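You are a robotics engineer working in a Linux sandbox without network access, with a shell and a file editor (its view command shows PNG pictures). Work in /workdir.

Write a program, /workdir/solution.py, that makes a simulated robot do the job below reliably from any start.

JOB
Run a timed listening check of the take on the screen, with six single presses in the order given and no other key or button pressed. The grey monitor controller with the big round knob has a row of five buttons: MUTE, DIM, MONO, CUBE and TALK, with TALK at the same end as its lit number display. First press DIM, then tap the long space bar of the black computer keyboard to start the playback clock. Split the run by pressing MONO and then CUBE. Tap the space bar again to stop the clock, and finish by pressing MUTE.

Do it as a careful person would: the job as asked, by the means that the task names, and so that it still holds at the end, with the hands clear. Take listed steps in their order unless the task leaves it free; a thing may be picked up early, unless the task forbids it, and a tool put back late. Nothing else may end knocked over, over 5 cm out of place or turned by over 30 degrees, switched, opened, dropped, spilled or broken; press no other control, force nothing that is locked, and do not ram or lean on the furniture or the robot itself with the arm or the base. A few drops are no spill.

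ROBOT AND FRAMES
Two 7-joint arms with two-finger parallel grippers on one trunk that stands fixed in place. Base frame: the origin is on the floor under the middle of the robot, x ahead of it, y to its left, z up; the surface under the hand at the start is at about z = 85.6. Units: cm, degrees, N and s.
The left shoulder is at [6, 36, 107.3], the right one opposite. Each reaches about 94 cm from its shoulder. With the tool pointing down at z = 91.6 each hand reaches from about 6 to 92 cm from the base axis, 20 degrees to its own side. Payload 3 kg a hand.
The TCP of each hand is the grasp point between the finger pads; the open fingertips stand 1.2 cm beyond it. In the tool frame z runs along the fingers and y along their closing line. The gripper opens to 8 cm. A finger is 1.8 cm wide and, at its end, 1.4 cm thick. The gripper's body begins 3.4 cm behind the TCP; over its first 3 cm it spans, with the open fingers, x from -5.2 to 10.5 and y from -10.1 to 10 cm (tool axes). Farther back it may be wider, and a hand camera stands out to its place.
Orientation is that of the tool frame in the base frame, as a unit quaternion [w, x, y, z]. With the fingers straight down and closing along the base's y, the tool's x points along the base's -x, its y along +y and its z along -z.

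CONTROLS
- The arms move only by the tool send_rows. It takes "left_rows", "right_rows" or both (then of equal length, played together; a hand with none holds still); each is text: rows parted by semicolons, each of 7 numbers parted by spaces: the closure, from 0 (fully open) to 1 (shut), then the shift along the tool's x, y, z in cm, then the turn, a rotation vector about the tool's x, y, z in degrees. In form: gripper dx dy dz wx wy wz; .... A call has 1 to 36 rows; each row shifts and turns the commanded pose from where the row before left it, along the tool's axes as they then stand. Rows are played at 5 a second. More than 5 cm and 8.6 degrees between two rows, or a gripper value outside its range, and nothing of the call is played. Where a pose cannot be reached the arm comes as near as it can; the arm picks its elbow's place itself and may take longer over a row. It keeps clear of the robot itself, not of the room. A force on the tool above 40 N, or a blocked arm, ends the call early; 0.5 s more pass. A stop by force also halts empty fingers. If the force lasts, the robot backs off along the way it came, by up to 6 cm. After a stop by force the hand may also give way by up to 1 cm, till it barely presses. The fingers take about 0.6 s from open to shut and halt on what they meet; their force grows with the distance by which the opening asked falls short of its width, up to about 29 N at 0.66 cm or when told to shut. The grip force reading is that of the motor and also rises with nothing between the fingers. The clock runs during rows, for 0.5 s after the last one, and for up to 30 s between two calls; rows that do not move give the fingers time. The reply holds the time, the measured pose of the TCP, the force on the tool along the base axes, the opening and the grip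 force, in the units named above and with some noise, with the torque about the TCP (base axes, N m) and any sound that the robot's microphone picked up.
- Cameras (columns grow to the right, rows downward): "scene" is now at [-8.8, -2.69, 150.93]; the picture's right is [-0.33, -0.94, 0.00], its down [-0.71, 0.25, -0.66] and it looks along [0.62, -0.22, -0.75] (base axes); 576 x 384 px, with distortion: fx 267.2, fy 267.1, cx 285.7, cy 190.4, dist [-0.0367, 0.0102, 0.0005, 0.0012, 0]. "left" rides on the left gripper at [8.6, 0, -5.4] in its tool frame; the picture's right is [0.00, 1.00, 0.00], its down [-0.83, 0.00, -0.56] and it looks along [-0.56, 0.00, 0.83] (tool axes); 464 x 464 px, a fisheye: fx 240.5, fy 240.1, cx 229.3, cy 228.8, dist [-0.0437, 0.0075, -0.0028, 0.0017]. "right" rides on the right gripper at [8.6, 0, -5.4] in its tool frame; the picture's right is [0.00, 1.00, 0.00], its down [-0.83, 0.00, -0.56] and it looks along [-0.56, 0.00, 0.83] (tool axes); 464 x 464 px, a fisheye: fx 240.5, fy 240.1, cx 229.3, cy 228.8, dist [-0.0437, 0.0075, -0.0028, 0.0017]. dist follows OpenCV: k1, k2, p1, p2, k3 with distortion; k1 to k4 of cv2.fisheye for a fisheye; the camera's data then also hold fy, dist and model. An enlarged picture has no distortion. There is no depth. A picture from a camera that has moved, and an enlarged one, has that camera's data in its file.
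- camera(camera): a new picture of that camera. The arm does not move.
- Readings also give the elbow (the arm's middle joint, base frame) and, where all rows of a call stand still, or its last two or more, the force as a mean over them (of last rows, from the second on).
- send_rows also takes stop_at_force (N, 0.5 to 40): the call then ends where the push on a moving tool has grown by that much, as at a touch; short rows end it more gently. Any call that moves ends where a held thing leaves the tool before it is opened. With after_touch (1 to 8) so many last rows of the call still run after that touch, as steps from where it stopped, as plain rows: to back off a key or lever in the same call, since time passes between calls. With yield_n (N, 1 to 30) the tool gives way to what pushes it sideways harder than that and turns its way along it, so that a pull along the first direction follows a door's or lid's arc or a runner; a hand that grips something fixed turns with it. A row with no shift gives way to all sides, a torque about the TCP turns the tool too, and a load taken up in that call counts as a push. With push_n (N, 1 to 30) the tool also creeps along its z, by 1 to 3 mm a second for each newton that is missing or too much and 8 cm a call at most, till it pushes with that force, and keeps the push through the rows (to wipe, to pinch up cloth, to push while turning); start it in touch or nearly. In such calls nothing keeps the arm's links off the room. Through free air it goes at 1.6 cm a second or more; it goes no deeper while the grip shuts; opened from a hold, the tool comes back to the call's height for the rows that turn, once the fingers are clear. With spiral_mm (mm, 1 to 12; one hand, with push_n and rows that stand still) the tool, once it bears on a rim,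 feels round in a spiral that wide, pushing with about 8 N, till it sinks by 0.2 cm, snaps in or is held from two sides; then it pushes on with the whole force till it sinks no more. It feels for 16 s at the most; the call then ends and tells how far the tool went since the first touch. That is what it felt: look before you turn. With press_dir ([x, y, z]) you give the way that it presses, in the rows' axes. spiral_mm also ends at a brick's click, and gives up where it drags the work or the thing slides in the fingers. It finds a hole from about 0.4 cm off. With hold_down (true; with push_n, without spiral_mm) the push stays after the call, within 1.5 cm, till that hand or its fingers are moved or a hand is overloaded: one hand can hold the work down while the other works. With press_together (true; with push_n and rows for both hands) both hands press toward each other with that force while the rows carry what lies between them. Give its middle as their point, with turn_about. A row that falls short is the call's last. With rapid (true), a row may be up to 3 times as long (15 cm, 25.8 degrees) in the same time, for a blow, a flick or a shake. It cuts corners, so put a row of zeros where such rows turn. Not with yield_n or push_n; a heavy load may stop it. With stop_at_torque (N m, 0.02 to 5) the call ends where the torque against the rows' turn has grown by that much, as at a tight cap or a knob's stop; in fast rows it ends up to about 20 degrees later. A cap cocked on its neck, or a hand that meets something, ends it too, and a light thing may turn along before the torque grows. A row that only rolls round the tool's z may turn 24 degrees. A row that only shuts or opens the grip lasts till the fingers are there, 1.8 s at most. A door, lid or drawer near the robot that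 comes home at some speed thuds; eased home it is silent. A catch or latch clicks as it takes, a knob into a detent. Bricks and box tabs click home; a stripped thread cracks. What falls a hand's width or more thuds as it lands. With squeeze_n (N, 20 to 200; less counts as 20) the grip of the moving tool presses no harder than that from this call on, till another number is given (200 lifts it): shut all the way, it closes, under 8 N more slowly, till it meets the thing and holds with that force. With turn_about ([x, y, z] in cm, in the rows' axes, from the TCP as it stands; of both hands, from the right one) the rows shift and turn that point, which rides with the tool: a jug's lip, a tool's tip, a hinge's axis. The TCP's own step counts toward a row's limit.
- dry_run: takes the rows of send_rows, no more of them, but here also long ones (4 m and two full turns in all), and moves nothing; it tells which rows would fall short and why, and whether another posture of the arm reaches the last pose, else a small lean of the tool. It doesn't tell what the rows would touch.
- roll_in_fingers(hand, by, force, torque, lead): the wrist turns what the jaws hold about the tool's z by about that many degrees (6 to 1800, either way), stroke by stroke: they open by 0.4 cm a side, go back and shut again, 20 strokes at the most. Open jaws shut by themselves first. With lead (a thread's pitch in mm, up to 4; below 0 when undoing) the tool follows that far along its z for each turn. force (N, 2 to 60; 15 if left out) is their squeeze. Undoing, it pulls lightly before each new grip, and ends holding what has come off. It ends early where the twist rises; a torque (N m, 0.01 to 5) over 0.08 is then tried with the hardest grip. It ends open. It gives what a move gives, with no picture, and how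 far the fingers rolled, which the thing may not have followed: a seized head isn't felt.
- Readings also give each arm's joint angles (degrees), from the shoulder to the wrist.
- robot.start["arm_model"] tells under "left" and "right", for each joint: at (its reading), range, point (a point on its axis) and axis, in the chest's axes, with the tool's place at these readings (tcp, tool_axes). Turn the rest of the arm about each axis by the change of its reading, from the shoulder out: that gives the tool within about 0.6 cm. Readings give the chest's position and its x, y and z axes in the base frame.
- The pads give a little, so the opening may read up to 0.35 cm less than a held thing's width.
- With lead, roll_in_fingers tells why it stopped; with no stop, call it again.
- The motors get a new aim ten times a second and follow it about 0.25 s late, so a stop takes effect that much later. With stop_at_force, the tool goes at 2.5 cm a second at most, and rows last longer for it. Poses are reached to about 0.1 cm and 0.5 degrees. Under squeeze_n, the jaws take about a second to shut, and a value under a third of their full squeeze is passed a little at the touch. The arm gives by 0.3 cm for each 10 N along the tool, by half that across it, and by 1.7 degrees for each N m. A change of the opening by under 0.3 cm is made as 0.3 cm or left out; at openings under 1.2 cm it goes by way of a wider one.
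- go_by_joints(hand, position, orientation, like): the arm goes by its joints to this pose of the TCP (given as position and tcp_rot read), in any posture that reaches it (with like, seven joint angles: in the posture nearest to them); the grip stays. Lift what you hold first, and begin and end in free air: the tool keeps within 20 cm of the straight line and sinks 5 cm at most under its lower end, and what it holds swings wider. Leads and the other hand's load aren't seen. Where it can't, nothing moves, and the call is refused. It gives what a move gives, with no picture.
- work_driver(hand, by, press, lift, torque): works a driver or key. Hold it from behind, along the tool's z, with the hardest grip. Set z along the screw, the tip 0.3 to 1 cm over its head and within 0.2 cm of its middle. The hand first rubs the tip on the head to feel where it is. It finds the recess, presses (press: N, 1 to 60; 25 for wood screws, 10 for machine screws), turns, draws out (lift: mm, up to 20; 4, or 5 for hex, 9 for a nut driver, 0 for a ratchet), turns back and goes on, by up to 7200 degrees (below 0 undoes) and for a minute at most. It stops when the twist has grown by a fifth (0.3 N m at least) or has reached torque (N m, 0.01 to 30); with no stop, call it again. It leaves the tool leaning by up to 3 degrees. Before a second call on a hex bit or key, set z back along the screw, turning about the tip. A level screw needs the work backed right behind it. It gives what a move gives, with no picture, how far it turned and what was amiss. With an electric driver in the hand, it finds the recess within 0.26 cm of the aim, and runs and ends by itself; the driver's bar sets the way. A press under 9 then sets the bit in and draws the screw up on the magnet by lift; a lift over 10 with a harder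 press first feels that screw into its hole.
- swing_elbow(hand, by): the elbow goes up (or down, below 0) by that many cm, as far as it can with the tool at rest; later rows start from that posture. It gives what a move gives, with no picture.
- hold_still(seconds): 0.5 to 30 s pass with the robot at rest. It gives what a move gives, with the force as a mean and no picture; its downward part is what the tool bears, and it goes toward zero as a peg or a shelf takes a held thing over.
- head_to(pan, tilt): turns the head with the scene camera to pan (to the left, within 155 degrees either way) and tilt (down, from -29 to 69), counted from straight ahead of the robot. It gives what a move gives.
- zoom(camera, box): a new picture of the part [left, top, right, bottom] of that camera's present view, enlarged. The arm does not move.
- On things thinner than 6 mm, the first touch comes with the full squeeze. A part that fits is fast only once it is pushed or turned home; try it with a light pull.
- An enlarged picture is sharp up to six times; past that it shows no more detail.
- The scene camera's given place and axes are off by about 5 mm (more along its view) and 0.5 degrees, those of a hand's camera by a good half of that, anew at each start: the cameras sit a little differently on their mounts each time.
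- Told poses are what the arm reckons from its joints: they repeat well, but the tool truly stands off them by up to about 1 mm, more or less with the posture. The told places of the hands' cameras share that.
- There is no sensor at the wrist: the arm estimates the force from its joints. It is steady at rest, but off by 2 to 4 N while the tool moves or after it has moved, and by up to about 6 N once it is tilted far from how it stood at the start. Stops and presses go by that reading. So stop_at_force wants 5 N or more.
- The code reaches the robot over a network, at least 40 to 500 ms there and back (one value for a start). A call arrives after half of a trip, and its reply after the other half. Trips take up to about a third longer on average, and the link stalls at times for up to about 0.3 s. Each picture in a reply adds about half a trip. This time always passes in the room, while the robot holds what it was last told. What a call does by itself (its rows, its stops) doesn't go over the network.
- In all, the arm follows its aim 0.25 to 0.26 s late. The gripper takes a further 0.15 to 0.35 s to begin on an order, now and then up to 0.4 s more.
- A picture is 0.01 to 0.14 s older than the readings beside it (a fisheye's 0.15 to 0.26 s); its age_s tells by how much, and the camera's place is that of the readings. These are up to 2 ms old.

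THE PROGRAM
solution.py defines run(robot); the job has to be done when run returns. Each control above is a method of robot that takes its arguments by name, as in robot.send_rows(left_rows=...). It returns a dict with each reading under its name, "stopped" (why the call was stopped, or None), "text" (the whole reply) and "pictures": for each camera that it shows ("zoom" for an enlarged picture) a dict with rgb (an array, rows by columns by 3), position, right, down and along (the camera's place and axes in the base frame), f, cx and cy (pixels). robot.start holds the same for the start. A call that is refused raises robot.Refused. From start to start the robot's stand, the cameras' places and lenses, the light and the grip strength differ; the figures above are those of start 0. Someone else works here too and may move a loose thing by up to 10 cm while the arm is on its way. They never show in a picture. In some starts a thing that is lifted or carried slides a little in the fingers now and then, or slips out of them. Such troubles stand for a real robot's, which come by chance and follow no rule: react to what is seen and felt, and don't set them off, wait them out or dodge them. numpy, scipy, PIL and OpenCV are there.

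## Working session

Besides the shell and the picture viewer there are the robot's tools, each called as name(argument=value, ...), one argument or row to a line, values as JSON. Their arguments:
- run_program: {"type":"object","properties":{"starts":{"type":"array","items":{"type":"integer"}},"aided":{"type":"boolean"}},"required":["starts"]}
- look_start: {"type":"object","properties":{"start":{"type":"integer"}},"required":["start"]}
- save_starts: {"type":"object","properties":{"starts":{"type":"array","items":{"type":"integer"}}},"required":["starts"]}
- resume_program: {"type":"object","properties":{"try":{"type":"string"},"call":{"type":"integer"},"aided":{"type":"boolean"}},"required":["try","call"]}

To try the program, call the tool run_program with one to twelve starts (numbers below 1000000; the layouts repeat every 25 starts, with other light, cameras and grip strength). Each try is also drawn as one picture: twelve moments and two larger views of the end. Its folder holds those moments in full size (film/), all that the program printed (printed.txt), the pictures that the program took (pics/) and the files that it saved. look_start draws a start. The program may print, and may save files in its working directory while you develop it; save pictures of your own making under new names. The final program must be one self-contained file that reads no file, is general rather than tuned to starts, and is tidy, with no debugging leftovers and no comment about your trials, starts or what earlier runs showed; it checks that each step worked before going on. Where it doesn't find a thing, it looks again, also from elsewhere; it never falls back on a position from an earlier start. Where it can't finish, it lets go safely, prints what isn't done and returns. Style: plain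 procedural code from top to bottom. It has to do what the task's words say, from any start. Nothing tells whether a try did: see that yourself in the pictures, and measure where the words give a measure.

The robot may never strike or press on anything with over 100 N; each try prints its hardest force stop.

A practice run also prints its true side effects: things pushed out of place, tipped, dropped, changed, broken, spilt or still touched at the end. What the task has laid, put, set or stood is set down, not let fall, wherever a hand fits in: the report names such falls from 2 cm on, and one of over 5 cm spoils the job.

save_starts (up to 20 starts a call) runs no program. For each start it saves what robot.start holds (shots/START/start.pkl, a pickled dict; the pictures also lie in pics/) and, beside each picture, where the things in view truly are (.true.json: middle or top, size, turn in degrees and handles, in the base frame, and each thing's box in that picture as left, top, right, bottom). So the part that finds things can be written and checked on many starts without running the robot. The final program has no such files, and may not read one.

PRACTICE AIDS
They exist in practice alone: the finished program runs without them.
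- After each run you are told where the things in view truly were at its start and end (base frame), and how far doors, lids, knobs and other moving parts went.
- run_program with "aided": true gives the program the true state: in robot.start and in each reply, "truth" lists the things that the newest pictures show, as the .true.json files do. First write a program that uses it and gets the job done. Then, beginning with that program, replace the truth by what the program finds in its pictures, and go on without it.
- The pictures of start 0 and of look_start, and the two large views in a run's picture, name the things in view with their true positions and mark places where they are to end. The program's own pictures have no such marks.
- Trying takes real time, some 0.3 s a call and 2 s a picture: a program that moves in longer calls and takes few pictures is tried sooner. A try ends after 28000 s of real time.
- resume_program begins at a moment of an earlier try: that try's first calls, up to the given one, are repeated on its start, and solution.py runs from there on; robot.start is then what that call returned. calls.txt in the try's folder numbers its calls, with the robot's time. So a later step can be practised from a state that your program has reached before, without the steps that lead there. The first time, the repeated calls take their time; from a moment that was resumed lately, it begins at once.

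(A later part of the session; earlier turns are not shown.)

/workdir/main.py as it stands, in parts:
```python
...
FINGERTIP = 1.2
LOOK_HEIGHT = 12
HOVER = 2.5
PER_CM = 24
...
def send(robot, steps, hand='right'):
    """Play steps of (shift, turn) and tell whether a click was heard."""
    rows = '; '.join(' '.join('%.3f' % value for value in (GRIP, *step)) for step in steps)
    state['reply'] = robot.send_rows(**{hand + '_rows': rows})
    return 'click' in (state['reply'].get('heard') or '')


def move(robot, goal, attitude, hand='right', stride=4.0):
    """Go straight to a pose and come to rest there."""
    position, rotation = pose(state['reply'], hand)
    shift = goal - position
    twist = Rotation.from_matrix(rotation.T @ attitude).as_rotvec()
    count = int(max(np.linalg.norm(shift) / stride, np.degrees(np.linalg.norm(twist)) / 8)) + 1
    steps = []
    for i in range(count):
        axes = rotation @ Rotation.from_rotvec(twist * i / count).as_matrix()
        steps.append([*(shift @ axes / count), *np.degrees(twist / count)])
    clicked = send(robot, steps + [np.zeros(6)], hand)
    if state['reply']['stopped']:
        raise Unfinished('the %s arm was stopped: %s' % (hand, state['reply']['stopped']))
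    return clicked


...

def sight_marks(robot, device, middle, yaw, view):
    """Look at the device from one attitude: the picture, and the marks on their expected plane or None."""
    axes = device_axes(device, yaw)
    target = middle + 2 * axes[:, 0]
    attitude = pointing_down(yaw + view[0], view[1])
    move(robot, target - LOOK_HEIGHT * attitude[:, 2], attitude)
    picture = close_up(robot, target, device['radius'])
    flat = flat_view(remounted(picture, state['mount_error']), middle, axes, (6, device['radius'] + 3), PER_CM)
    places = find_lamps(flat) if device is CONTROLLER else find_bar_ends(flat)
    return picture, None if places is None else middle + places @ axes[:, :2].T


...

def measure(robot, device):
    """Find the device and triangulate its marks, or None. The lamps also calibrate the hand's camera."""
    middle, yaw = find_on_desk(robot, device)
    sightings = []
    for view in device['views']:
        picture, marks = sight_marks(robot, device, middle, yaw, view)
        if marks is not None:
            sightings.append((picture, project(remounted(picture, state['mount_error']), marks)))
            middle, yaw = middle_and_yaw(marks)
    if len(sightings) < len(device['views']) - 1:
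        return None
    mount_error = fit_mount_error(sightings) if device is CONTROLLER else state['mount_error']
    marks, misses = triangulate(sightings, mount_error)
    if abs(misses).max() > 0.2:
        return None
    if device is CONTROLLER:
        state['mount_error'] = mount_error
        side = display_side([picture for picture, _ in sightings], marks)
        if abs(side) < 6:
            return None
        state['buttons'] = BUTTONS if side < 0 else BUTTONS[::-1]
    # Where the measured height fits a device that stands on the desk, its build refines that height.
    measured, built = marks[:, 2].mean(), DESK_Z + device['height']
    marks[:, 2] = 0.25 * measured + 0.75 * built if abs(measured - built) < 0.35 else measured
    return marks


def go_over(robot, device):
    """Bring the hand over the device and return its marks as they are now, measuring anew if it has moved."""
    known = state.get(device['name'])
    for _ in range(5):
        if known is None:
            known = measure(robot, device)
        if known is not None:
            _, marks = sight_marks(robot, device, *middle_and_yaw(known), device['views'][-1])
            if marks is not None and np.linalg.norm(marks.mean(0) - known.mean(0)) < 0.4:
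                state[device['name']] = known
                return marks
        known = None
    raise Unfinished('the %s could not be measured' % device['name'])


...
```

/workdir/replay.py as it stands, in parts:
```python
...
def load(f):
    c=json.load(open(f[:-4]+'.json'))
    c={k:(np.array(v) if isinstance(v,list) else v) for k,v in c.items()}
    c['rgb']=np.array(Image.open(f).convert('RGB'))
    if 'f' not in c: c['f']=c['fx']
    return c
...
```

```bash
cd /workdir && cp main.py main_v3.py && python - <<'E'
s=open('main.py').read()
def rep(old,new):
    global s
    assert s.count(old)==1,old
    s=s.replace(old,new)
rep("LOOK_HEIGHT = 12\n","LOOK_HEIGHTS = (12, 12, 14, 16, 13)\n")
rep("def move(robot, goal, attitude, hand='right', stride=4.0):","def move(robot, goal, attitude, hand='right'):")
rep("np.linalg.norm(shift) / stride,","np.linalg.norm(shift) / 4,")
rep("    clicked = send(robot, steps + [np.zeros(6)], hand)\n","    send(robot, steps + [np.zeros(6)], hand)\n")
rep("""state['reply']['stopped']))
    return clicked
""","""state['reply']['stopped']))
""")
rep("def sight_marks(robot, device, middle, yaw, view):","def sight_marks(robot, device, middle, yaw, view, height):")
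rep("target - LOOK_HEIGHT * attitude","target - height * attitude")
rep("def measure(robot, device):","def measure(robot, device, height):")
rep("sight_marks(robot, device, middle, yaw, view)\n","sight_marks(robot, device, middle, yaw, view, height)\n")
rep("""    for _ in range(5):
        if known is None:
            known = measure(robot, device)
""","""    for height in LOOK_HEIGHTS:
        if known is None:
            known = measure(robot, device, height)
""")
rep("device['views'][-1])","device['views'][-1], height)")
open('main.py','w').write(s)
E
python -m pyflakes main.py; awk 'length>120' main.py; cat main.py > solution.py; cat >> solution.py <<'E'

LOOK_HEIGHTS = (16, 14)
E
```

```text
python3.13: No module named pyflakes
```

run_program(
  starts=[0,1,8],
  aided=true,
)

```text
start 0: the program ran to its end; ended at 105 s after 90 calls; force stops 0; side effects: none; picture: runs/045_start0/film.png
truly, at the start (base frame, cm): dim button middle [36.7, 6.3, 89.4], slid to -0.0 (shut 0.0, open 0.2); Space key middle [53.7, -24.0, 87.3], slid to -0.0 (shut 0.0, open 0.3); mono button middle [36.7, 3.9, 89.4], slid to -0.0 (shut 0.0, open 0.2); cube button middle [36.7, 1.5, 89.4], slid to -0.0 (shut 0.0, open 0.2); mute button middle [36.7, 8.7, 89.4], slid to -0.0 (shut 0.0, open 0.2); upper equaliser input knob middle [74.5, -15.5, 109.4], turned to 0.0 degrees (shut -135.0, open 135.0); power sequencer amp button middle [75.2, 20.6, 108.8], slid to -0.0 (shut 0.0, open 0.2); power sequencer valve button middle [75.2, 22.7, 108.8], slid to -0.0 (shut 0.0, open 0.2); upper equaliser gain knob middle [74.5, -23.7, 109.5], turned to -68.0 degrees (shut -135.0, open 135.0); power sequencer rack button middle [75.2, 24.8, 108.8], slid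 to -0.0 (shut 0.0, open 0.2); upper equaliser line button middle [75.2, -18.5, 108.8], slid to -0.0 (shut 0.0, open 0.2); upper equaliser phase button middle [75.2, -20.2, 108.8], slid to -0.0 (shut 0.0, open 0.2); power sequencer desk button middle [75.2, 26.9, 108.8], slid to -0.0 (shut 0.0, open 0.2); lower equaliser input knob middle [74.5, -15.5, 105.2], turned to -68.0 degrees (shut -135.0, open 135.0); lower equaliser gain knob middle [74.5, -23.7, 105.1], turned to 0.0 degrees (shut -135.0, open 135.0); upper equaliser low knob middle [74.5, -27.7, 109.4], turned to 0.0 degrees (shut -135.0, open 135.0)
truly, at the end (base frame, cm): dim button middle [36.7, 6.3, 89.4], slid to -0.0 (shut 0.0, open 0.2); Space key middle [53.7, -24.0, 87.3], slid to -0.0 (shut 0.0, open 0.3); mono button middle [36.7, 3.9, 89.4], slid to -0.0 (shut 0.0, open 0.2); cube button middle [36.7, 1.5, 89.4], slid to -0.0 (shut 0.0, open 0.2); mute button middle [36.7, 8.7, 89.4], slid to -0.0 (shut 0.0, open 0.2); main volume knob middle [42.8, 4.3, 91.2], turned to -68.0 degrees (shut -135.0, open 135.0); talk button middle [36.7, -0.9, 89.4], slid to -0.0 (shut 0.0, open 0.2); monitor controller middle [42.1, 3.9, 88.5], turned -90.0 degrees; pick tin middle [42.5, 19.5, 86.7], turned -90.0 degrees; guitar pick middle [39.0, 46.7, 85.7], turned 10.0 degrees; front valve middle [60.5, 44.3, 94.7], turned -90.0 degrees; spare valve middle [51.3, 32.7, 91.7], turned -86.0 degrees; valve stand middle [51.5, 30.0, 87.0], turned -86.0 degrees; Ctrl key middle [53.4, -12.3, 87.3], slid to -0.0 (shut 0.0, open 0.3); valve amplifier middle [65.0, 47.1, 92.1], turned -90.0 degrees; Fn key middle [53.4, -14.6, 87.3], slid to -0.0 (shut 0.0, open 0.3)
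truly, parts that move: dim button slides from 0 (shut) to 2 (open) mm: -0 at the start, -0 to 2 on the way, -0 at the end; Space key slides from 0 (shut) to 3 (open) mm: -0 at the start, -0 to 3 on the way, -0 at the end; mono button slides from 0 (shut) to 2 (open) mm: -0 at the start, -0 to 2 on the way, -0 at the end; cube button slides from 0 (shut) to 2 (open) mm: -0 at the start, -0 to 1.7 on the way, -0 at the end; mute button slides from 0 (shut) to 2 (open) mm: -0 at the start, -0 to 2 on the way, -0 at the end; upper equaliser input knob turns from -135 (shut) to 135 (open) degrees: 0 at the start, 0 to 0 on the way, 0 at the end; power sequencer amp button slides from 0 (shut) to 2 (open) mm: -0 at the start, -0 to -0 on the way, -0 at the end; power sequencer valve button slides from 0 (shut) to 2 (open) mm: -0 at the start, -0 to -0 on the way, -0 at the end
Pressed in order: DIM, space bar, MONO, CUBE, space bar, MUTE.

start 1: the program ran to its end; ended at 122 s after 90 calls; force stops 0; side effects: none; picture: runs/045_start1/film.png
truly, at the start (base frame, cm): dim button middle [41.7, 11.3, 89.4], slid to -0.0 (shut 0.0, open 0.2); Space key middle [58.7, -19.0, 87.3], slid to -0.0 (shut 0.0, open 0.3); mono button middle [41.7, 8.9, 89.4], slid to -0.0 (shut 0.0, open 0.2); cube button middle [41.7, 6.5, 89.4], slid to -0.0 (shut 0.0, open 0.2); mute button middle [41.7, 13.7, 89.4], slid to -0.0 (shut 0.0, open 0.2); upper equaliser input knob middle [79.5, -10.5, 109.4], turned to 0.0 degrees (shut -135.0, open 135.0); upper equaliser gain knob middle [79.5, -18.7, 109.5], turned to -68.0 degrees (shut -135.0, open 135.0); upper equaliser phase button middle [80.2, -15.2, 108.8], slid to -0.0 (shut 0.0, open 0.2); upper equaliser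 line button middle [80.2, -13.5, 108.8], slid to -0.0 (shut 0.0, open 0.2); upper equaliser low knob middle [79.5, -22.7, 109.4], turned to 0.0 degrees (shut -135.0, open 135.0); lower equaliser input knob middle [79.5, -10.5, 105.2], turned to -68.0 degrees (shut -135.0, open 135.0); lower equaliser gain knob middle [79.5, -18.7, 105.1], turned to 0.0 degrees (shut -135.0, open 135.0); lower equaliser phase button middle [80.2, -15.2, 104.6], slid to -0.0 (shut 0.0, open 0.2); lower equaliser low knob middle [79.5, -22.7, 105.1], turned to 68.0 degrees (shut -135.0, open 135.0); upper equaliser mid knob middle [79.5, -26.7, 109.4], turned to 0.0 degrees (shut -135.0, open 135.0); main volume knob middle [47.9, 9.3, 91.2], turned to -68.0 degrees (shut -135.0, open 135.0)
truly, at the end (base frame, cm): dim button middle [41.7, 11.3, 89.4], slid to -0.0 (shut 0.0, open 0.2); Space key middle [58.7, -19.0, 87.3], slid to -0.0 (shut 0.0, open 0.3); mono button middle [41.7, 8.9, 89.4], slid to -0.0 (shut 0.0, open 0.2); cube button middle [41.7, 6.5, 89.4], slid to -0.0 (shut 0.0, open 0.2); mute button middle [41.7, 13.7, 89.4], slid to -0.0 (shut 0.0, open 0.2); main volume knob middle [47.9, 9.3, 91.2], turned to -68.0 degrees (shut -135.0, open 135.0); talk button middle [41.7, 4.1, 89.4], slid to -0.0 (shut 0.0, open 0.2); monitor controller middle [47.1, 8.9, 88.5], turned -90.0 degrees; pick tin middle [47.5, 24.5, 86.7], turned -90.0 degrees; guitar pick middle [44.0, 51.7, 85.7], turned 10.0 degrees; spare valve middle [56.3, 37.7, 91.7], turned -86.0 degrees; valve stand middle [56.5, 35.0, 87.0], turned -86.0 degrees; front valve middle [65.5, 49.3, 94.7], turned -90.0 degrees; Ctrl key middle [58.4, -7.3, 87.3], slid to -0.0 (shut 0.0, open 0.3); Fn key middle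 [58.4, -9.6, 87.3], slid to -0.0 (shut 0.0, open 0.3); Shift key middle [60.3, -8.1, 87.3], slid to -0.0 (shut 0.0, open 0.3)
truly, parts that move: dim button slides from 0 (shut) to 2 (open) mm: -0 at the start, -0 to 1.4 on the way, -0 at the end; Space key slides from 0 (shut) to 3 (open) mm: -0 at the start, -0 to 2.5 on the way, -0 at the end; mono button slides from 0 (shut) to 2 (open) mm: -0 at the start, -0 to 1.5 on the way, -0 at the end; cube button slides from 0 (shut) to 2 (open) mm: -0 at the start, -0 to 1.3 on the way, -0 at the end; mute button slides from 0 (shut) to 2 (open) mm: -0 at the start, -0 to 2 on the way, -0 at the end; upper equaliser input knob turns from -135 (shut) to 135 (open) degrees: 0 at the start, 0 to 0 on the way, 0 at the end; upper equaliser gain knob turns from -135 (shut) to 135 (open) degrees: -68 at the start, -68 to -68 on the way, -68 at the end; upper equaliser phase button slides from 0 (shut) to 2 (open) mm: -0 at the start, -0 to -0 on the way, -0 at the end
Pressed in order: DIM, space bar, MONO, CUBE, space bar, MUTE.

start 8: the program ran to its end; ended at 128 s after 90 calls; force stops 0; side effects: none; picture: runs/045_start8/film.png
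truly, at the start (base frame, cm): dim button middle [36.7, 11.3, 89.4], slid to -0.0 (shut 0.0, open 0.2); Space key middle [53.7, -19.0, 87.3], slid to -0.0 (shut 0.0, open 0.3); mono button middle [36.7, 8.9, 89.4], slid to -0.0 (shut 0.0, open 0.2); cube button middle [36.7, 6.5, 89.4], slid to -0.0 (shut 0.0, open 0.2); mute button middle [36.7, 13.7, 89.4], slid to -0.0 (shut 0.0, open 0.2); upper equaliser gain knob middle [74.5, -18.7, 109.5], turned to -68.0 degrees (shut -135.0, open 135.0); upper equaliser phase button middle [75.2, -15.2, 108.8], slid to -0.0 (shut 0.0, open 0.2); upper equaliser low knob middle [74.5, -22.7, 109.4], turned to 0.0 degrees (shut -135.0, open 135.0); upper equaliser line button middle [75.2, -13.5, 108.8], slid to -0.0 (shut 0.0, open 0.2); lower equaliser gain knob middle [74.5, -18.7, 105.1], turned to 0.0 degrees (shut -135.0, open 135.0); upper equaliser input knob middle [74.5, -10.5, 109.4], turned to 0.0 degrees (shut -135.0, open 135.0); lower equaliser low knob middle [74.5, -22.7, 105.1], turned to 68.0 degrees (shut -135.0, open 135.0); lower equaliser phase button middle [75.2, -15.2, 104.6], slid to -0.0 (shut 0.0, open 0.2); upper equaliser mid knob middle [74.5, -26.7, 109.4], turned to 0.0 degrees (shut -135.0, open 135.0); lower equaliser line button middle [75.2, -13.5, 104.6], slid to -0.0 (shut 0.0, open 0.2); lower equaliser input knob middle [74.5, -10.5, 105.2], turned to -68.0 degrees (shut -135.0, open 135.0)
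truly, at the end (base frame, cm): dim button middle [36.7, 11.3, 89.4], slid to -0.0 (shut 0.0, open 0.2); Space key middle [53.7, -19.0, 87.3], slid to -0.0 (shut 0.0, open 0.3); mono button middle [36.7, 8.9, 89.4], slid to -0.0 (shut 0.0, open 0.2); cube button middle [36.7, 6.5, 89.4], slid to -0.0 (shut 0.0, open 0.2); mute button middle [36.7, 13.7, 89.4], slid to -0.0 (shut 0.0, open 0.2); main volume knob middle [42.9, 9.3, 91.2], turned to -68.0 degrees (shut -135.0, open 135.0); talk button middle [36.7, 4.1, 89.4], slid to -0.0 (shut 0.0, open 0.2); monitor controller middle [42.1, 8.9, 88.5], turned -90.0 degrees; pick tin middle [42.5, 24.5, 86.7], turned -90.0 degrees; spare valve middle [51.3, 37.7, 91.7], turned -86.0 degrees; guitar pick middle [39.0, 51.7, 85.7], turned 10.0 degrees; front valve middle [60.5, 49.3, 94.7], turned -90.0 degrees; valve stand middle [51.5, 35.0, 87.0], turned -86.0 degrees; Ctrl key middle [53.4, -7.3, 87.3], slid to -0.0 (shut 0.0, open 0.3); valve amplifier volume knob middle [62.5, 44.7, 88.4], turned to -135.0 degrees (shut -135.0, open 135.0); valve amplifier middle [65.0, 52.1, 92.1], turned -90.0 degrees
truly, parts that move: dim button slides from 0 (shut) to 2 (open) mm: -0 at the start, -0 to 1.8 on the way, -0 at the end; Space key slides from 0 (shut) to 3 (open) mm: -0 at the start, -0 to 2.6 on the way, -0 at the end; mono button slides from 0 (shut) to 2 (open) mm: -0 at the start, -0 to 2 on the way, -0 at the end; cube button slides from 0 (shut) to 2 (open) mm: -0 at the start, -0 to 2 on the way, -0 at the end; mute button slides from 0 (shut) to 2 (open) mm: -0 at the start, -0 to 1.7 on the way, -0 at the end; upper equaliser gain knob turns from -135 (shut) to 135 (open) degrees: -68 at the start,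 -68 to -68 on the way, -68 at the end; upper equaliser phase button slides from 0 (shut) to 2 (open) mm: -0 at the start, -0 to -0 on the way, -0 at the end; upper equaliser low knob turns from -135 (shut) to 135 (open) degrees: 0 at the start, 0 to 0 on the way, 0 at the end
Pressed in order: DIM, space bar, MONO, CUBE, space bar, MUTE.
```

```bash
cd /workdir && cp main.py solution.py && python - <<'E'
import pickle,glob,numpy as np
for f in sorted(glob.glob('runs/044_*/real.pkl')):
    D=pickle.load(open(f,'rb')); out=f[9:-9]
    for bar in (0,1):
        S=[d for d in D if (d['name']=='space bar')==bar]
        q=np.array([d['trace'][2][1] for d in S]); F=np.array([d['trace'][2][4]-d['trace'][1][4] for d in S])
        out+=' | q %s F %s'%(np.percentile(q,[0,5,50]).round(2),np.percentile(F,[50,100]).round(1))
    print(out,[(d['name'],d['trace'][2][1]) for d in D if d['before']==d['after']])
E
```

```text
start0 | q [0.12 0.14 0.19] F [2.2 4.9] | q [0.16 0.2  0.25] F [0.7 2.8] []
start1 | q [0.12 0.13 0.18] F [2.1 5.4] | q [0.19 0.21 0.26] F [0.8 3.7] []
start14 | q [0.09 0.13 0.18] F [2.1 4.4] | q [0.18 0.22 0.27] F [0.8 5.3] []
start2 | q [0.09 0.14 0.18] F [2.1 4.7] | q [0.18 0.21 0.27] F [1.1 6.5] []
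start21 | q [0.1  0.13 0.18] F [2.2 4.6] | q [0.16 0.22 0.27] F [1.  4.8] []
start3 | q [0.08 0.1  0.16] F [2.  5.1] | q [0.15 0.21 0.26] F [0.8 4.5] [('MUTE', 0.16)]
start4 | q [0.09 0.13 0.18] F [2.  4.7] | q [0.14 0.18 0.23] F [0.7 2.7] []
start6 | q [0.09 0.13 0.18] F [2.1 3.9] | q [0.17 0.19 0.25] F [0.7 3.2] []
start7 | q [0.09 0.14 0.18] F [2.  5.6] | q [0.17 0.21 0.26] F [0.8 5.4] []
start8 | q [0.1  0.12 0.17] F [2.  4.4] | q [0.2  0.22 0.28] F [0.9 4.9] [('MUTE', 0.16)]
```

run_program(
  starts=[101,212,323,434,545,656,767,878,989,1090,2118,3224],
)

```text
start 101: the program ran to its end; ended at 142 s after 90 calls; force stops 0; side effects: none; picture: runs/046_start101/film.png
truly, at the start (base frame, cm): dim button middle [41.7, 11.3, 89.4], slid to -0.0 (shut 0.0, open 0.2); Space key middle [58.7, -19.0, 87.3], slid to -0.0 (shut 0.0, open 0.3); mono button middle [41.7, 8.9, 89.4], slid to -0.0 (shut 0.0, open 0.2); cube button middle [41.7, 6.5, 89.4], slid to -0.0 (shut 0.0, open 0.2); mute button middle [41.7, 13.7, 89.4], slid to -0.0 (shut 0.0, open 0.2); spare valve middle [56.3, 37.7, 91.7], turned -86.0 degrees; power sequencer amp button middle [80.2, 25.6, 108.8], slid to -0.0 (shut 0.0, open 0.2); power sequencer valve button middle [80.2, 27.7, 108.8], slid to -0.0 (shut 0.0, open 0.2); power sequencer rack button middle [80.2, 29.8, 108.8], slid to -0.0 (shut 0.0, open 0.2); power sequencer desk button middle [80.2, 31.9, 108.8], slid to -0.0 (shut 0.0, open 0.2); pick tin middle [47.5, 24.5, 86.7], turned -90.0 degrees; main volume knob middle [47.9, 9.3, 91.2], turned to -68.0 degrees (shut -135.0, open 135.0); power sequencer main button middle [80.2, 34.0, 108.8], slid to -0.0 (shut 0.0, open 0.2); valve stand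 middle [56.5, 35.0, 87.0], turned -86.0 degrees; upper equaliser input knob middle [79.5, -10.5, 109.4], turned to 0.0 degrees (shut -135.0, open 135.0); upper equaliser gain knob middle [79.5, -18.7, 109.5], turned to -68.0 degrees (shut -135.0, open 135.0)
truly, at the end (base frame, cm): dim button middle [41.7, 11.3, 89.4], slid to -0.0 (shut 0.0, open 0.2); Space key middle [58.7, -19.0, 87.3], slid to -0.0 (shut 0.0, open 0.3); mono button middle [41.7, 8.9, 89.4], slid to -0.0 (shut 0.0, open 0.2); cube button middle [41.7, 6.5, 89.4], slid to -0.0 (shut 0.0, open 0.2); mute button middle [41.7, 13.7, 89.4], slid to -0.0 (shut 0.0, open 0.2); main volume knob middle [47.9, 9.3, 91.2], turned to -68.0 degrees (shut -135.0, open 135.0); talk button middle [41.7, 4.1, 89.4], slid to -0.0 (shut 0.0, open 0.2); monitor controller middle [47.1, 8.9, 88.5], turned -90.0 degrees; pick tin middle [47.5, 24.5, 86.7], turned -90.0 degrees; guitar pick middle [44.0, 51.7, 85.7], turned 10.0 degrees; spare valve middle [56.3, 37.7, 91.7], turned -86.0 degrees; valve stand middle [56.5, 35.0, 87.0], turned -86.0 degrees; front valve middle [65.5, 49.3, 94.7], turned -90.0 degrees; Ctrl key middle [58.4, -7.3, 87.3], slid to -0.0 (shut 0.0, open 0.3); Fn key middle [58.4, -9.6, 87.3], slid to -0.0 (shut 0.0, open 0.3); Shift key middle [60.3, -8.1, 87.3], slid to -0.0 (shut 0.0, open 0.3)
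truly, parts that move: dim button slides from 0 (shut) to 2 (open) mm: -0 at the start, -0 to 1.8 on the way, -0 at the end; Space key slides from 0 (shut) to 3 (open) mm: -0 at the start, -0 to 2.4 on the way, -0 at the end; mono button slides from 0 (shut) to 2 (open) mm: -0 at the start, -0 to 1.7 on the way, -0 at the end; cube button slides from 0 (shut) to 2 (open) mm: -0 at the start, -0 to 2 on the way, -0 at the end; mute button slides from 0 (shut) to 2 (open) mm: -0 at the start, -0 to 2 on the way, -0 at the end; power sequencer amp button slides from 0 (shut) to 2 (open) mm: -0 at the start, -0 to -0 on the way, -0 at the end; power sequencer valve button slides from 0 (shut) to 2 (open) mm: -0 at the start, -0 to -0 on the way, -0 at the end; power sequencer rack button slides from 0 (shut) to 2 (open) mm: -0 at the start, -0 to -0 on the way, -0 at the end
Pressed in order: DIM, space bar, MONO, CUBE, space bar, MUTE.

start 212: the program ran to its end; ended at 107 s after 94 calls; force stops 0; side effects: none; picture: runs/046_start212/film.png
truly, at the start (base frame, cm): dim button middle [36.7, 6.3, 89.4], slid to -0.0 (shut 0.0, open 0.2); Space key middle [53.7, -24.0, 87.3], slid to -0.0 (shut 0.0, open 0.3); mono button middle [36.7, 3.9, 89.4], slid to -0.0 (shut 0.0, open 0.2); cube button middle [36.7, 1.5, 89.4], slid to -0.0 (shut 0.0, open 0.2); mute button middle [36.7, 8.7, 89.4], slid to -0.0 (shut 0.0, open 0.2); upper equaliser input knob middle [74.5, -15.5, 109.4], turned to 0.0 degrees (shut -135.0, open 135.0); spare valve middle [51.3, 32.7, 91.7], turned -86.0 degrees; lower equaliser input knob middle [74.5, -15.5, 105.2], turned to -68.0 degrees (shut -135.0, open 135.0); upper equaliser line button middle [75.2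, -18.5, 108.8], slid to -0.0 (shut 0.0, open 0.2); upper equaliser gain knob middle [74.5, -23.7, 109.5], turned to -68.0 degrees (shut -135.0, open 135.0); upper equaliser phase button middle [75.2, -20.2, 108.8], slid to -0.0 (shut 0.0, open 0.2); Alt key middle [53.5, -17.0, 87.3], slid to -0.0 (shut 0.0, open 0.3); lower equaliser gain knob middle [74.5, -23.7, 105.1], turned to 0.0 degrees (shut -135.0, open 135.0); X key middle [55.4, -18.1, 87.3], slid to -0.0 (shut 0.0, open 0.3); lower equaliser line button middle [75.2, -18.5, 104.6], slid to -0.0 (shut 0.0, open 0.2); Z key middle [55.4, -16.2, 87.3], slid to -0.0 (shut 0.0, open 0.3)
truly, at the end (base frame, cm): dim button middle [36.7, 6.3, 89.4], slid to -0.0 (shut 0.0, open 0.2); Space key middle [53.7, -24.0, 87.3], slid to -0.0 (shut 0.0, open 0.3); mono button middle [36.7, 3.9, 89.4], slid to -0.0 (shut 0.0, open 0.2); cube button middle [36.7, 1.5, 89.4], slid to -0.0 (shut 0.0, open 0.2); mute button middle [36.7, 8.7, 89.4], slid to -0.0 (shut 0.0, open 0.2); main volume knob middle [42.8, 4.3, 91.2], turned to -68.0 degrees (shut -135.0, open 135.0); talk button middle [36.7, -0.9, 89.4], slid to -0.0 (shut 0.0, open 0.2); monitor controller middle [42.1, 3.9, 88.5], turned -90.0 degrees; pick tin middle [42.5, 19.5, 86.7], turned -90.0 degrees; guitar pick middle [39.0, 46.7, 85.7], turned 10.0 degrees; front valve middle [60.5, 44.3, 94.7], turned -90.0 degrees; spare valve middle [51.3, 32.7, 91.7], turned -86.0 degrees; valve stand middle [51.5, 30.0, 87.0], turned -86.0 degrees; Ctrl key middle [53.4, -12.3, 87.3], slid to -0.0 (shut 0.0, open 0.3); valve amplifier middle [65.0, 47.1, 92.1], turned -90.0 degrees; rear valve middle [68.5, 44.3, 94.7], turned -90.0 degrees
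truly, parts that move: dim button slides from 0 (shut) to 2 (open) mm: -0 at the start, -0 to 2 on the way, -0 at the end; Space key slides from 0 (shut) to 3 (open) mm: -0 at the start, -0 to 3 on the way, -0 at the end; mono button slides from 0 (shut) to 2 (open) mm: -0 at the start, -0 to 2 on the way, -0 at the end; cube button slides from 0 (shut) to 2 (open) mm: -0 at the start, -0 to 2 on the way, -0 at the end; mute button slides from 0 (shut) to 2 (open) mm: -0 at the start, -0 to 2 on the way, -0 at the end; upper equaliser input knob turns from -135 (shut) to 135 (open) degrees: 0 at the start, 0 to 0 on the way, 0 at the end; lower equaliser input knob turns from -135 (shut) to 135 (open) degrees: -68 at the start, -68 to -68 on the way, -68 at the end; upper equaliser line button slides from 0 (shut) to 2 (open) mm: -0 at the start, -0 to -0 on the way, -0 at the end
Pressed in order: DIM, space bar, MONO, CUBE, space bar, MUTE.

start 323: the program ran to its end; ended at 132 s after 90 calls; force stops 0; side effects: none; picture: runs/046_start323/film.png
truly, at the start (base frame, cm): dim button middle [36.7, 11.3, 89.4], slid to -0.0 (shut 0.0, open 0.2); Space key middle [53.7, -19.0, 87.3], slid to -0.0 (shut 0.0, open 0.3); mono button middle [36.7, 8.9, 89.4], slid to -0.0 (shut 0.0, open 0.2); cube button middle [36.7, 6.5, 89.4], slid to -0.0 (shut 0.0, open 0.2); mute button middle [36.7, 13.7, 89.4], slid to -0.0 (shut 0.0, open 0.2); upper equaliser gain knob middle [74.5, -18.7, 109.5], turned to -68.0 degrees (shut -135.0, open 135.0); upper equaliser phase button middle [75.2, -15.2, 108.8], slid to -0.0 (shut 0.0, open 0.2); upper equaliser line button middle [75.2, -13.5, 108.8], slid to -0.0 (shut 0.0, open 0.2); upper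 equaliser low knob middle [74.5, -22.7, 109.4], turned to 0.0 degrees (shut -135.0, open 135.0); upper equaliser input knob middle [74.5, -10.5, 109.4], turned to 0.0 degrees (shut -135.0, open 135.0); lower equaliser gain knob middle [74.5, -18.7, 105.1], turned to 0.0 degrees (shut -135.0, open 135.0); lower equaliser phase button middle [75.2, -15.2, 104.6], slid to -0.0 (shut 0.0, open 0.2); lower equaliser low knob middle [74.5, -22.7, 105.1], turned to 68.0 degrees (shut -135.0, open 135.0); lower equaliser line button middle [75.2, -13.5, 104.6], slid to -0.0 (shut 0.0, open 0.2); lower equaliser input knob middle [74.5, -10.5, 105.2], turned to -68.0 degrees (shut -135.0, open 135.0); upper equaliser mid knob middle [74.5, -26.7, 109.4], turned to 0.0 degrees (shut -135.0, open 135.0)
truly, at the end (base frame, cm): dim button middle [36.7, 11.3, 89.4], slid to -0.0 (shut 0.0, open 0.2); Space key middle [53.7, -19.0, 87.3], slid to -0.0 (shut 0.0, open 0.3); mono button middle [36.7, 8.9, 89.4], slid to -0.0 (shut 0.0, open 0.2); cube button middle [36.7, 6.5, 89.4], slid to -0.0 (shut 0.0, open 0.2); mute button middle [36.7, 13.7, 89.4], slid to -0.0 (shut 0.0, open 0.2); main volume knob middle [42.9, 9.3, 91.2], turned to -68.0 degrees (shut -135.0, open 135.0); talk button middle [36.7, 4.1, 89.4], slid to -0.0 (shut 0.0, open 0.2); monitor controller middle [42.1, 8.9, 88.5], turned -90.0 degrees; pick tin middle [42.5, 24.5, 86.7], turned -90.0 degrees; spare valve middle [51.3, 37.7, 91.7], turned -86.0 degrees; guitar pick middle [39.0, 51.7, 85.7], turned 10.0 degrees; front valve middle [60.5, 49.3, 94.7], turned -90.0 degrees; valve stand middle [51.5, 35.0, 87.0], turned -86.0 degrees; Ctrl key middle [53.4, -7.3, 87.3], slid to -0.0 (shut 0.0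, open 0.3); valve amplifier volume knob middle [62.5, 44.7, 88.4], turned to -135.0 degrees (shut -135.0, open 135.0); valve amplifier middle [65.0, 52.1, 92.1], turned -90.0 degrees
truly, parts that move: dim button slides from 0 (shut) to 2 (open) mm: -0 at the start, -0 to 2 on the way, -0 at the end; Space key slides from 0 (shut) to 3 (open) mm: -0 at the start, -0 to 3 on the way, -0 at the end; mono button slides from 0 (shut) to 2 (open) mm: -0 at the start, -0 to 1.7 on the way, -0 at the end; cube button slides from 0 (shut) to 2 (open) mm: -0 at the start, -0 to 1.6 on the way, -0 at the end; mute button slides from 0 (shut) to 2 (open) mm: -0 at the start, -0 to 2 on the way, -0 at the end; upper equaliser gain knob turns from -135 (shut) to 135 (open) degrees: -68 at the start, -68 to -68 on the way, -68 at the end; upper equaliser phase button slides from 0 (shut) to 2 (open) mm: -0 at the start, -0 to -0 on the way, -0 at the end; upper equaliser line button slides from 0 (shut) to 2 (open) mm: -0 at the start, -0 to -0 on the way, -0 at the end
Pressed in order: DIM, space bar, MONO, CUBE, space bar, MUTE.

start 434: the program ran to its end; ended at 116 s after 90 calls; force stops 0; side effects: none; picture: runs/046_start434/film.png
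truly, at the start (base frame, cm): dim button middle [36.7, 6.3, 89.4], slid to -0.0 (shut 0.0, open 0.2); Space key middle [53.7, -24.0, 87.3], slid to -0.0 (shut 0.0, open 0.3); mono button middle [36.7, 3.9, 89.4], slid to -0.0 (shut 0.0, open 0.2); cube button middle [36.7, 1.5, 89.4], slid to -0.0 (shut 0.0, open 0.2); mute button middle [36.7, 8.7, 89.4], slid to -0.0 (shut 0.0, open 0.2); power sequencer main button middle [75.2, 29.1, 108.8], slid to -0.0 (shut 0.0, open 0.2); power sequencer desk button middle [75.2, 27.0, 108.8], slid to -0.0 (shut 0.0, open 0.2); audio interface gain knob middle [74.5, 32.4, 105.0], turned to 0.0 degrees (shut -135.0, open 135.0); audio interface tone button middle [75.2, 29.7, 105.7], slid to -0.0 (shut 0.0, open 0.2); audio interface pad button middle [75.2, 28.0, 105.7], slid to -0.0 (shut 0.0, open 0.2); power sequencer rack button middle [75.2, 24.9, 108.8], slid to -0.0 (shut 0.0, open 0.2); audio interface link button middle [75.2, 29.7, 103.8], slid to -0.0 (shut 0.0, open 0.2); audio interface meter button middle [75.2, 28.0, 103.8], slid to -0.0 (shut 0.0, open 0.2); power sequencer valve button middle [75.2, 22.8, 108.8], slid to -0.0 (shut 0.0, open 0.2); upper preamp trim knob middle [74.5, 29.0, 100.3], turned to 0.0 degrees (shut -135.0, open 135.0); power sequencer amp button middle [75.2, 20.6, 108.8], slid to -0.0 (shut 0.0, open 0.2)
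truly, at the end (base frame, cm): dim button middle [36.7, 6.3, 89.4], slid to -0.0 (shut 0.0, open 0.2); Space key middle [53.7, -24.0, 87.3], slid to -0.0 (shut 0.0, open 0.3); mono button middle [36.7, 3.9, 89.4], slid to -0.0 (shut 0.0, open 0.2); cube button middle [36.7, 1.5, 89.4], slid to -0.0 (shut 0.0, open 0.2); mute button middle [36.7, 8.7, 89.4], slid to -0.0 (shut 0.0, open 0.2); main volume knob middle [42.8, 4.3, 91.2], turned to -68.0 degrees (shut -135.0, open 135.0); talk button middle [36.7, -0.9, 89.4], slid to -0.0 (shut 0.0, open 0.2); monitor controller middle [42.1, 3.9, 88.5], turned -90.0 degrees; pick tin middle [42.5, 19.5, 86.7], turned -90.0 degrees; guitar pick middle [39.0, 46.7, 85.7], turned 10.0 degrees; front valve middle [60.5, 44.3, 94.7], turned -90.0 degrees; spare valve middle [51.3, 32.7, 91.7], turned -86.0 degrees; valve stand middle [51.5, 30.0, 87.0], turned -86.0 degrees; Ctrl key middle [53.4, -12.2, 87.3], slid to -0.0 (shut 0.0, open 0.3); valve amplifier middle [65.0, 47.1, 92.1], turned -90.0 degrees; rear valve middle [68.5, 44.3, 94.7], turned -90.0 degrees
truly, parts that move: dim button slides from 0 (shut) to 2 (open) mm: -0 at the start, -0 to 1.8 on the way, -0 at the end; Space key slides from 0 (shut) to 3 (open) mm: -0 at the start, -0 to 2.3 on the way, -0 at the end; mono button slides from 0 (shut) to 2 (open) mm: -0 at the start, -0 to 1.5 on the way, -0 at the end; cube button slides from 0 (shut) to 2 (open) mm: -0 at the start, -0 to 1.1 on the way, -0 at the end; mute button slides from 0 (shut) to 2 (open) mm: -0 at the start, -0 to 1.2 on the way, -0 at the end; power sequencer main button slides from 0 (shut) to 2 (open) mm: -0 at the start, -0 to -0 on the way, -0 at the end; power sequencer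 desk button slides from 0 (shut) to 2 (open) mm: -0 at the start, -0 to -0 on the way, -0 at the end; audio interface gain knob turns from -135 (shut) to 135 (open) degrees: 0 at the start, 0 to 0 on the way, 0 at the end
Pressed in order: DIM, space bar, MONO, CUBE, space bar, MUTE.

start 545: the program ran to its end; ended at 120 s after 90 calls; force stops 0; side effects: none; picture: runs/046_start545/film.png
truly, at the start (base frame, cm): dim button middle [36.7, 11.3, 89.4], slid to -0.0 (shut 0.0, open 0.2); Space key middle [53.7, -19.0, 87.3], slid to -0.0 (shut 0.0, open 0.3); mono button middle [36.7, 8.9, 89.4], slid to -0.0 (shut 0.0, open 0.2); cube button middle [36.7, 6.5, 89.4], slid to -0.0 (shut 0.0, open 0.2); mute button middle [36.7, 13.7, 89.4], slid to -0.0 (shut 0.0, open 0.2); upper equaliser gain knob middle [74.5, -18.7, 109.5], turned to -68.0 degrees (shut -135.0, open 135.0); lower equaliser gain knob middle [74.5, -18.7, 105.1], turned to 0.0 degrees (shut -135.0, open 135.0); upper equaliser phase button middle [75.2, -15.2, 108.8], slid to -0.0 (shut 0.0, open 0.2); upper equaliser input knob middle [74.5, -10.5, 109.4], turned to 0.0 degrees (shut -135.0, open 135.0); upper equaliser low knob middle [74.5, -22.7, 109.4], turned to 0.0 degrees (shut -135.0, open 135.0); lower equaliser phase button middle [75.2, -15.2, 104.6], slid to -0.0 (shut 0.0, open 0.2); lower equaliser input knob middle [74.5, -10.5, 105.2], turned to -68.0 degrees (shut -135.0, open 135.0); lower equaliser line button middle [75.2, -13.5, 104.6], slid to -0.0 (shut 0.0, open 0.2); lower equaliser low knob middle [74.5, -22.7, 105.1], turned to 68.0 degrees (shut -135.0, open 135.0); left compressor release knob middle [74.5, -15.1, 100.7], turned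 to -68.0 degrees (shut -135.0, open 135.0); left compressor output knob middle [74.5, -19.8, 100.6], turned to 40.0 degrees (shut -135.0, open 135.0)
truly, at the end (base frame, cm): dim button middle [36.7, 11.3, 89.4], slid to -0.0 (shut 0.0, open 0.2); Space key middle [53.7, -19.0, 87.3], slid to -0.0 (shut 0.0, open 0.3); mono button middle [36.7, 8.9, 89.4], slid to -0.0 (shut 0.0, open 0.2); cube button middle [36.7, 6.5, 89.4], slid to -0.0 (shut 0.0, open 0.2); mute button middle [36.7, 13.7, 89.4], slid to -0.0 (shut 0.0, open 0.2); main volume knob middle [42.9, 9.3, 91.2], turned to -68.0 degrees (shut -135.0, open 135.0); talk button middle [36.7, 4.1, 89.4], slid to -0.0 (shut 0.0, open 0.2); monitor controller middle [42.1, 8.9, 88.5], turned -90.0 degrees; pick tin middle [42.5, 24.5, 86.7], turned -90.0 degrees; spare valve middle [51.3, 37.7, 91.7], turned -86.0 degrees; guitar pick middle [39.0, 51.7, 85.7], turned 10.0 degrees; front valve middle [60.5, 49.3, 94.7], turned -90.0 degrees; valve stand middle [51.5, 35.0, 87.0], turned -86.0 degrees; Ctrl key middle [53.4, -7.3, 87.3], slid to -0.0 (shut 0.0, open 0.3); valve amplifier volume knob middle [62.5, 44.7, 88.4], turned to -135.0 degrees (shut -135.0, open 135.0); valve amplifier middle [65.0, 52.1, 92.1], turned -90.0 degrees
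truly, parts that move: dim button slides from 0 (shut) to 2 (open) mm: -0 at the start, -0 to 1.6 on the way, -0 at the end; Space key slides from 0 (shut) to 3 (open) mm: -0 at the start, -0 to 3 on the way, -0 at the end; mono button slides from 0 (shut) to 2 (open) mm: -0 at the start, -0 to 2 on the way, -0 at the end; cube button slides from 0 (shut) to 2 (open) mm: -0 at the start, -0 to 2 on the way, -0 at the end; mute button slides from 0 (shut) to 2 (open) mm: -0 at the start, -0 to 2 on the way, -0 at the end; upper equaliser gain knob turns from -135 (shut) to 135 (open) degrees: -68 at the start, -68 to -68 on the way, -68 at the end; lower equaliser gain knob turns from -135 (shut) to 135 (open) degrees: 0 at the start, 0 to 0 on the way, 0 at the end; upper equaliser phase button slides from 0 (shut) to 2 (open) mm: -0 at the start, -0 to -0 on the way, -0 at the end
Pressed in order: DIM, space bar, MONO, CUBE, space bar, MUTE.

start 656: the program ran to its end; ended at 100 s after 90 calls; force stops 0; side effects: none; picture: runs/046_start656/film.png
truly, at the start (base frame, cm): dim button middle [36.7, 6.3, 89.4], slid to -0.0 (shut 0.0, open 0.2); Space key middle [53.7, -24.0, 87.3], slid to -0.0 (shut 0.0, open 0.3); mono button middle [36.7, 3.9, 89.4], slid to -0.0 (shut 0.0, open 0.2); cube button middle [36.7, 1.5, 89.4], slid to -0.0 (shut 0.0, open 0.2); mute button middle [36.7, 8.7, 89.4], slid to -0.0 (shut 0.0, open 0.2); upper equaliser low knob middle [74.5, -27.7, 109.4], turned to 0.0 degrees (shut -135.0, open 135.0); upper equaliser gain knob middle [74.5, -23.7, 109.5], turned to -68.0 degrees (shut -135.0, open 135.0); upper equaliser mid knob middle [74.5, -31.7, 109.4], turned to 0.0 degrees (shut -135.0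, open 135.0); upper equaliser high knob middle [74.5, -35.7, 109.4], turned to 0.0 degrees (shut -135.0, open 135.0); lower equaliser low knob middle [74.5, -27.6, 105.1], turned to 68.0 degrees (shut -135.0, open 135.0); upper equaliser phase button middle [75.2, -20.1, 108.8], slid to -0.0 (shut 0.0, open 0.2); lower equaliser gain knob middle [74.5, -23.7, 105.1], turned to 0.0 degrees (shut -135.0, open 135.0); lower equaliser mid knob middle [74.5, -31.7, 105.1], turned to 0.0 degrees (shut -135.0, open 135.0); upper equaliser line button middle [75.2, -18.4, 108.8], slid to -0.0 (shut 0.0, open 0.2); lower equaliser high knob middle [74.5, -35.7, 105.2], turned to -68.0 degrees (shut -135.0, open 135.0); upper equaliser cut knob middle [74.5, -39.5, 109.5], turned to -68.0 degrees (shut -135.0, open 135.0)
truly, at the end (base frame, cm): dim button middle [36.7, 6.3, 89.4], slid to -0.0 (shut 0.0, open 0.2); Space key middle [53.7, -24.0, 87.3], slid to -0.0 (shut 0.0, open 0.3); mono button middle [36.7, 3.9, 89.4], slid to -0.0 (shut 0.0, open 0.2); cube button middle [36.7, 1.5, 89.4], slid to -0.0 (shut 0.0, open 0.2); mute button middle [36.7, 8.7, 89.4], slid to -0.0 (shut 0.0, open 0.2); main volume knob middle [42.8, 4.3, 91.2], turned to -68.0 degrees (shut -135.0, open 135.0); talk button middle [36.7, -0.9, 89.4], slid to -0.0 (shut 0.0, open 0.2); monitor controller middle [42.1, 3.9, 88.5], turned -90.0 degrees; pick tin middle [42.5, 19.5, 86.7], turned -90.0 degrees; guitar pick middle [39.0, 46.7, 85.7], turned 10.0 degrees; front valve middle [60.5, 44.3, 94.7], turned -90.0 degrees; spare valve middle [51.3, 32.7, 91.7], turned -86.0 degrees; valve stand middle [51.5, 30.0, 87.0], turned -86.0 degrees; Ctrl key middle [53.4, -12.2, 87.3], slid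 to -0.0 (shut 0.0, open 0.3); valve amplifier middle [65.0, 47.1, 92.1], turned -90.0 degrees; rear valve middle [68.5, 44.3, 94.7], turned -90.0 degrees
truly, parts that move: dim button slides from 0 (shut) to 2 (open) mm: -0 at the start, -0 to 1.5 on the way, -0 at the end; Space key slides from 0 (shut) to 3 (open) mm: -0 at the start, -0 to 3 on the way, -0 at the end; mono button slides from 0 (shut) to 2 (open) mm: -0 at the start, -0 to 1.3 on the way, -0 at the end; cube button slides from 0 (shut) to 2 (open) mm: -0 at the start, -0 to 1.9 on the way, -0 at the end; mute button slides from 0 (shut) to 2 (open) mm: -0 at the start, -0 to 1.4 on the way, -0 at the end; upper equaliser low knob turns from -135 (shut) to 135 (open) degrees: 0 at the start, 0 to 0 on the way, 0 at the end; upper equaliser gain knob turns from -135 (shut) to 135 (open) degrees: -68 at the start, -68 to -68 on the way, -68 at the end; upper equaliser mid knob turns from -135 (shut) to 135 (open) degrees: 0 at the start, 0 to 0 on the way, 0 at the end
Pressed in order: DIM, space bar, MONO, CUBE, space bar, MUTE.

start 767: the program ran to its end; ended at 112 s after 90 calls; force stops 0; side effects: none; picture: runs/046_start767/film.png
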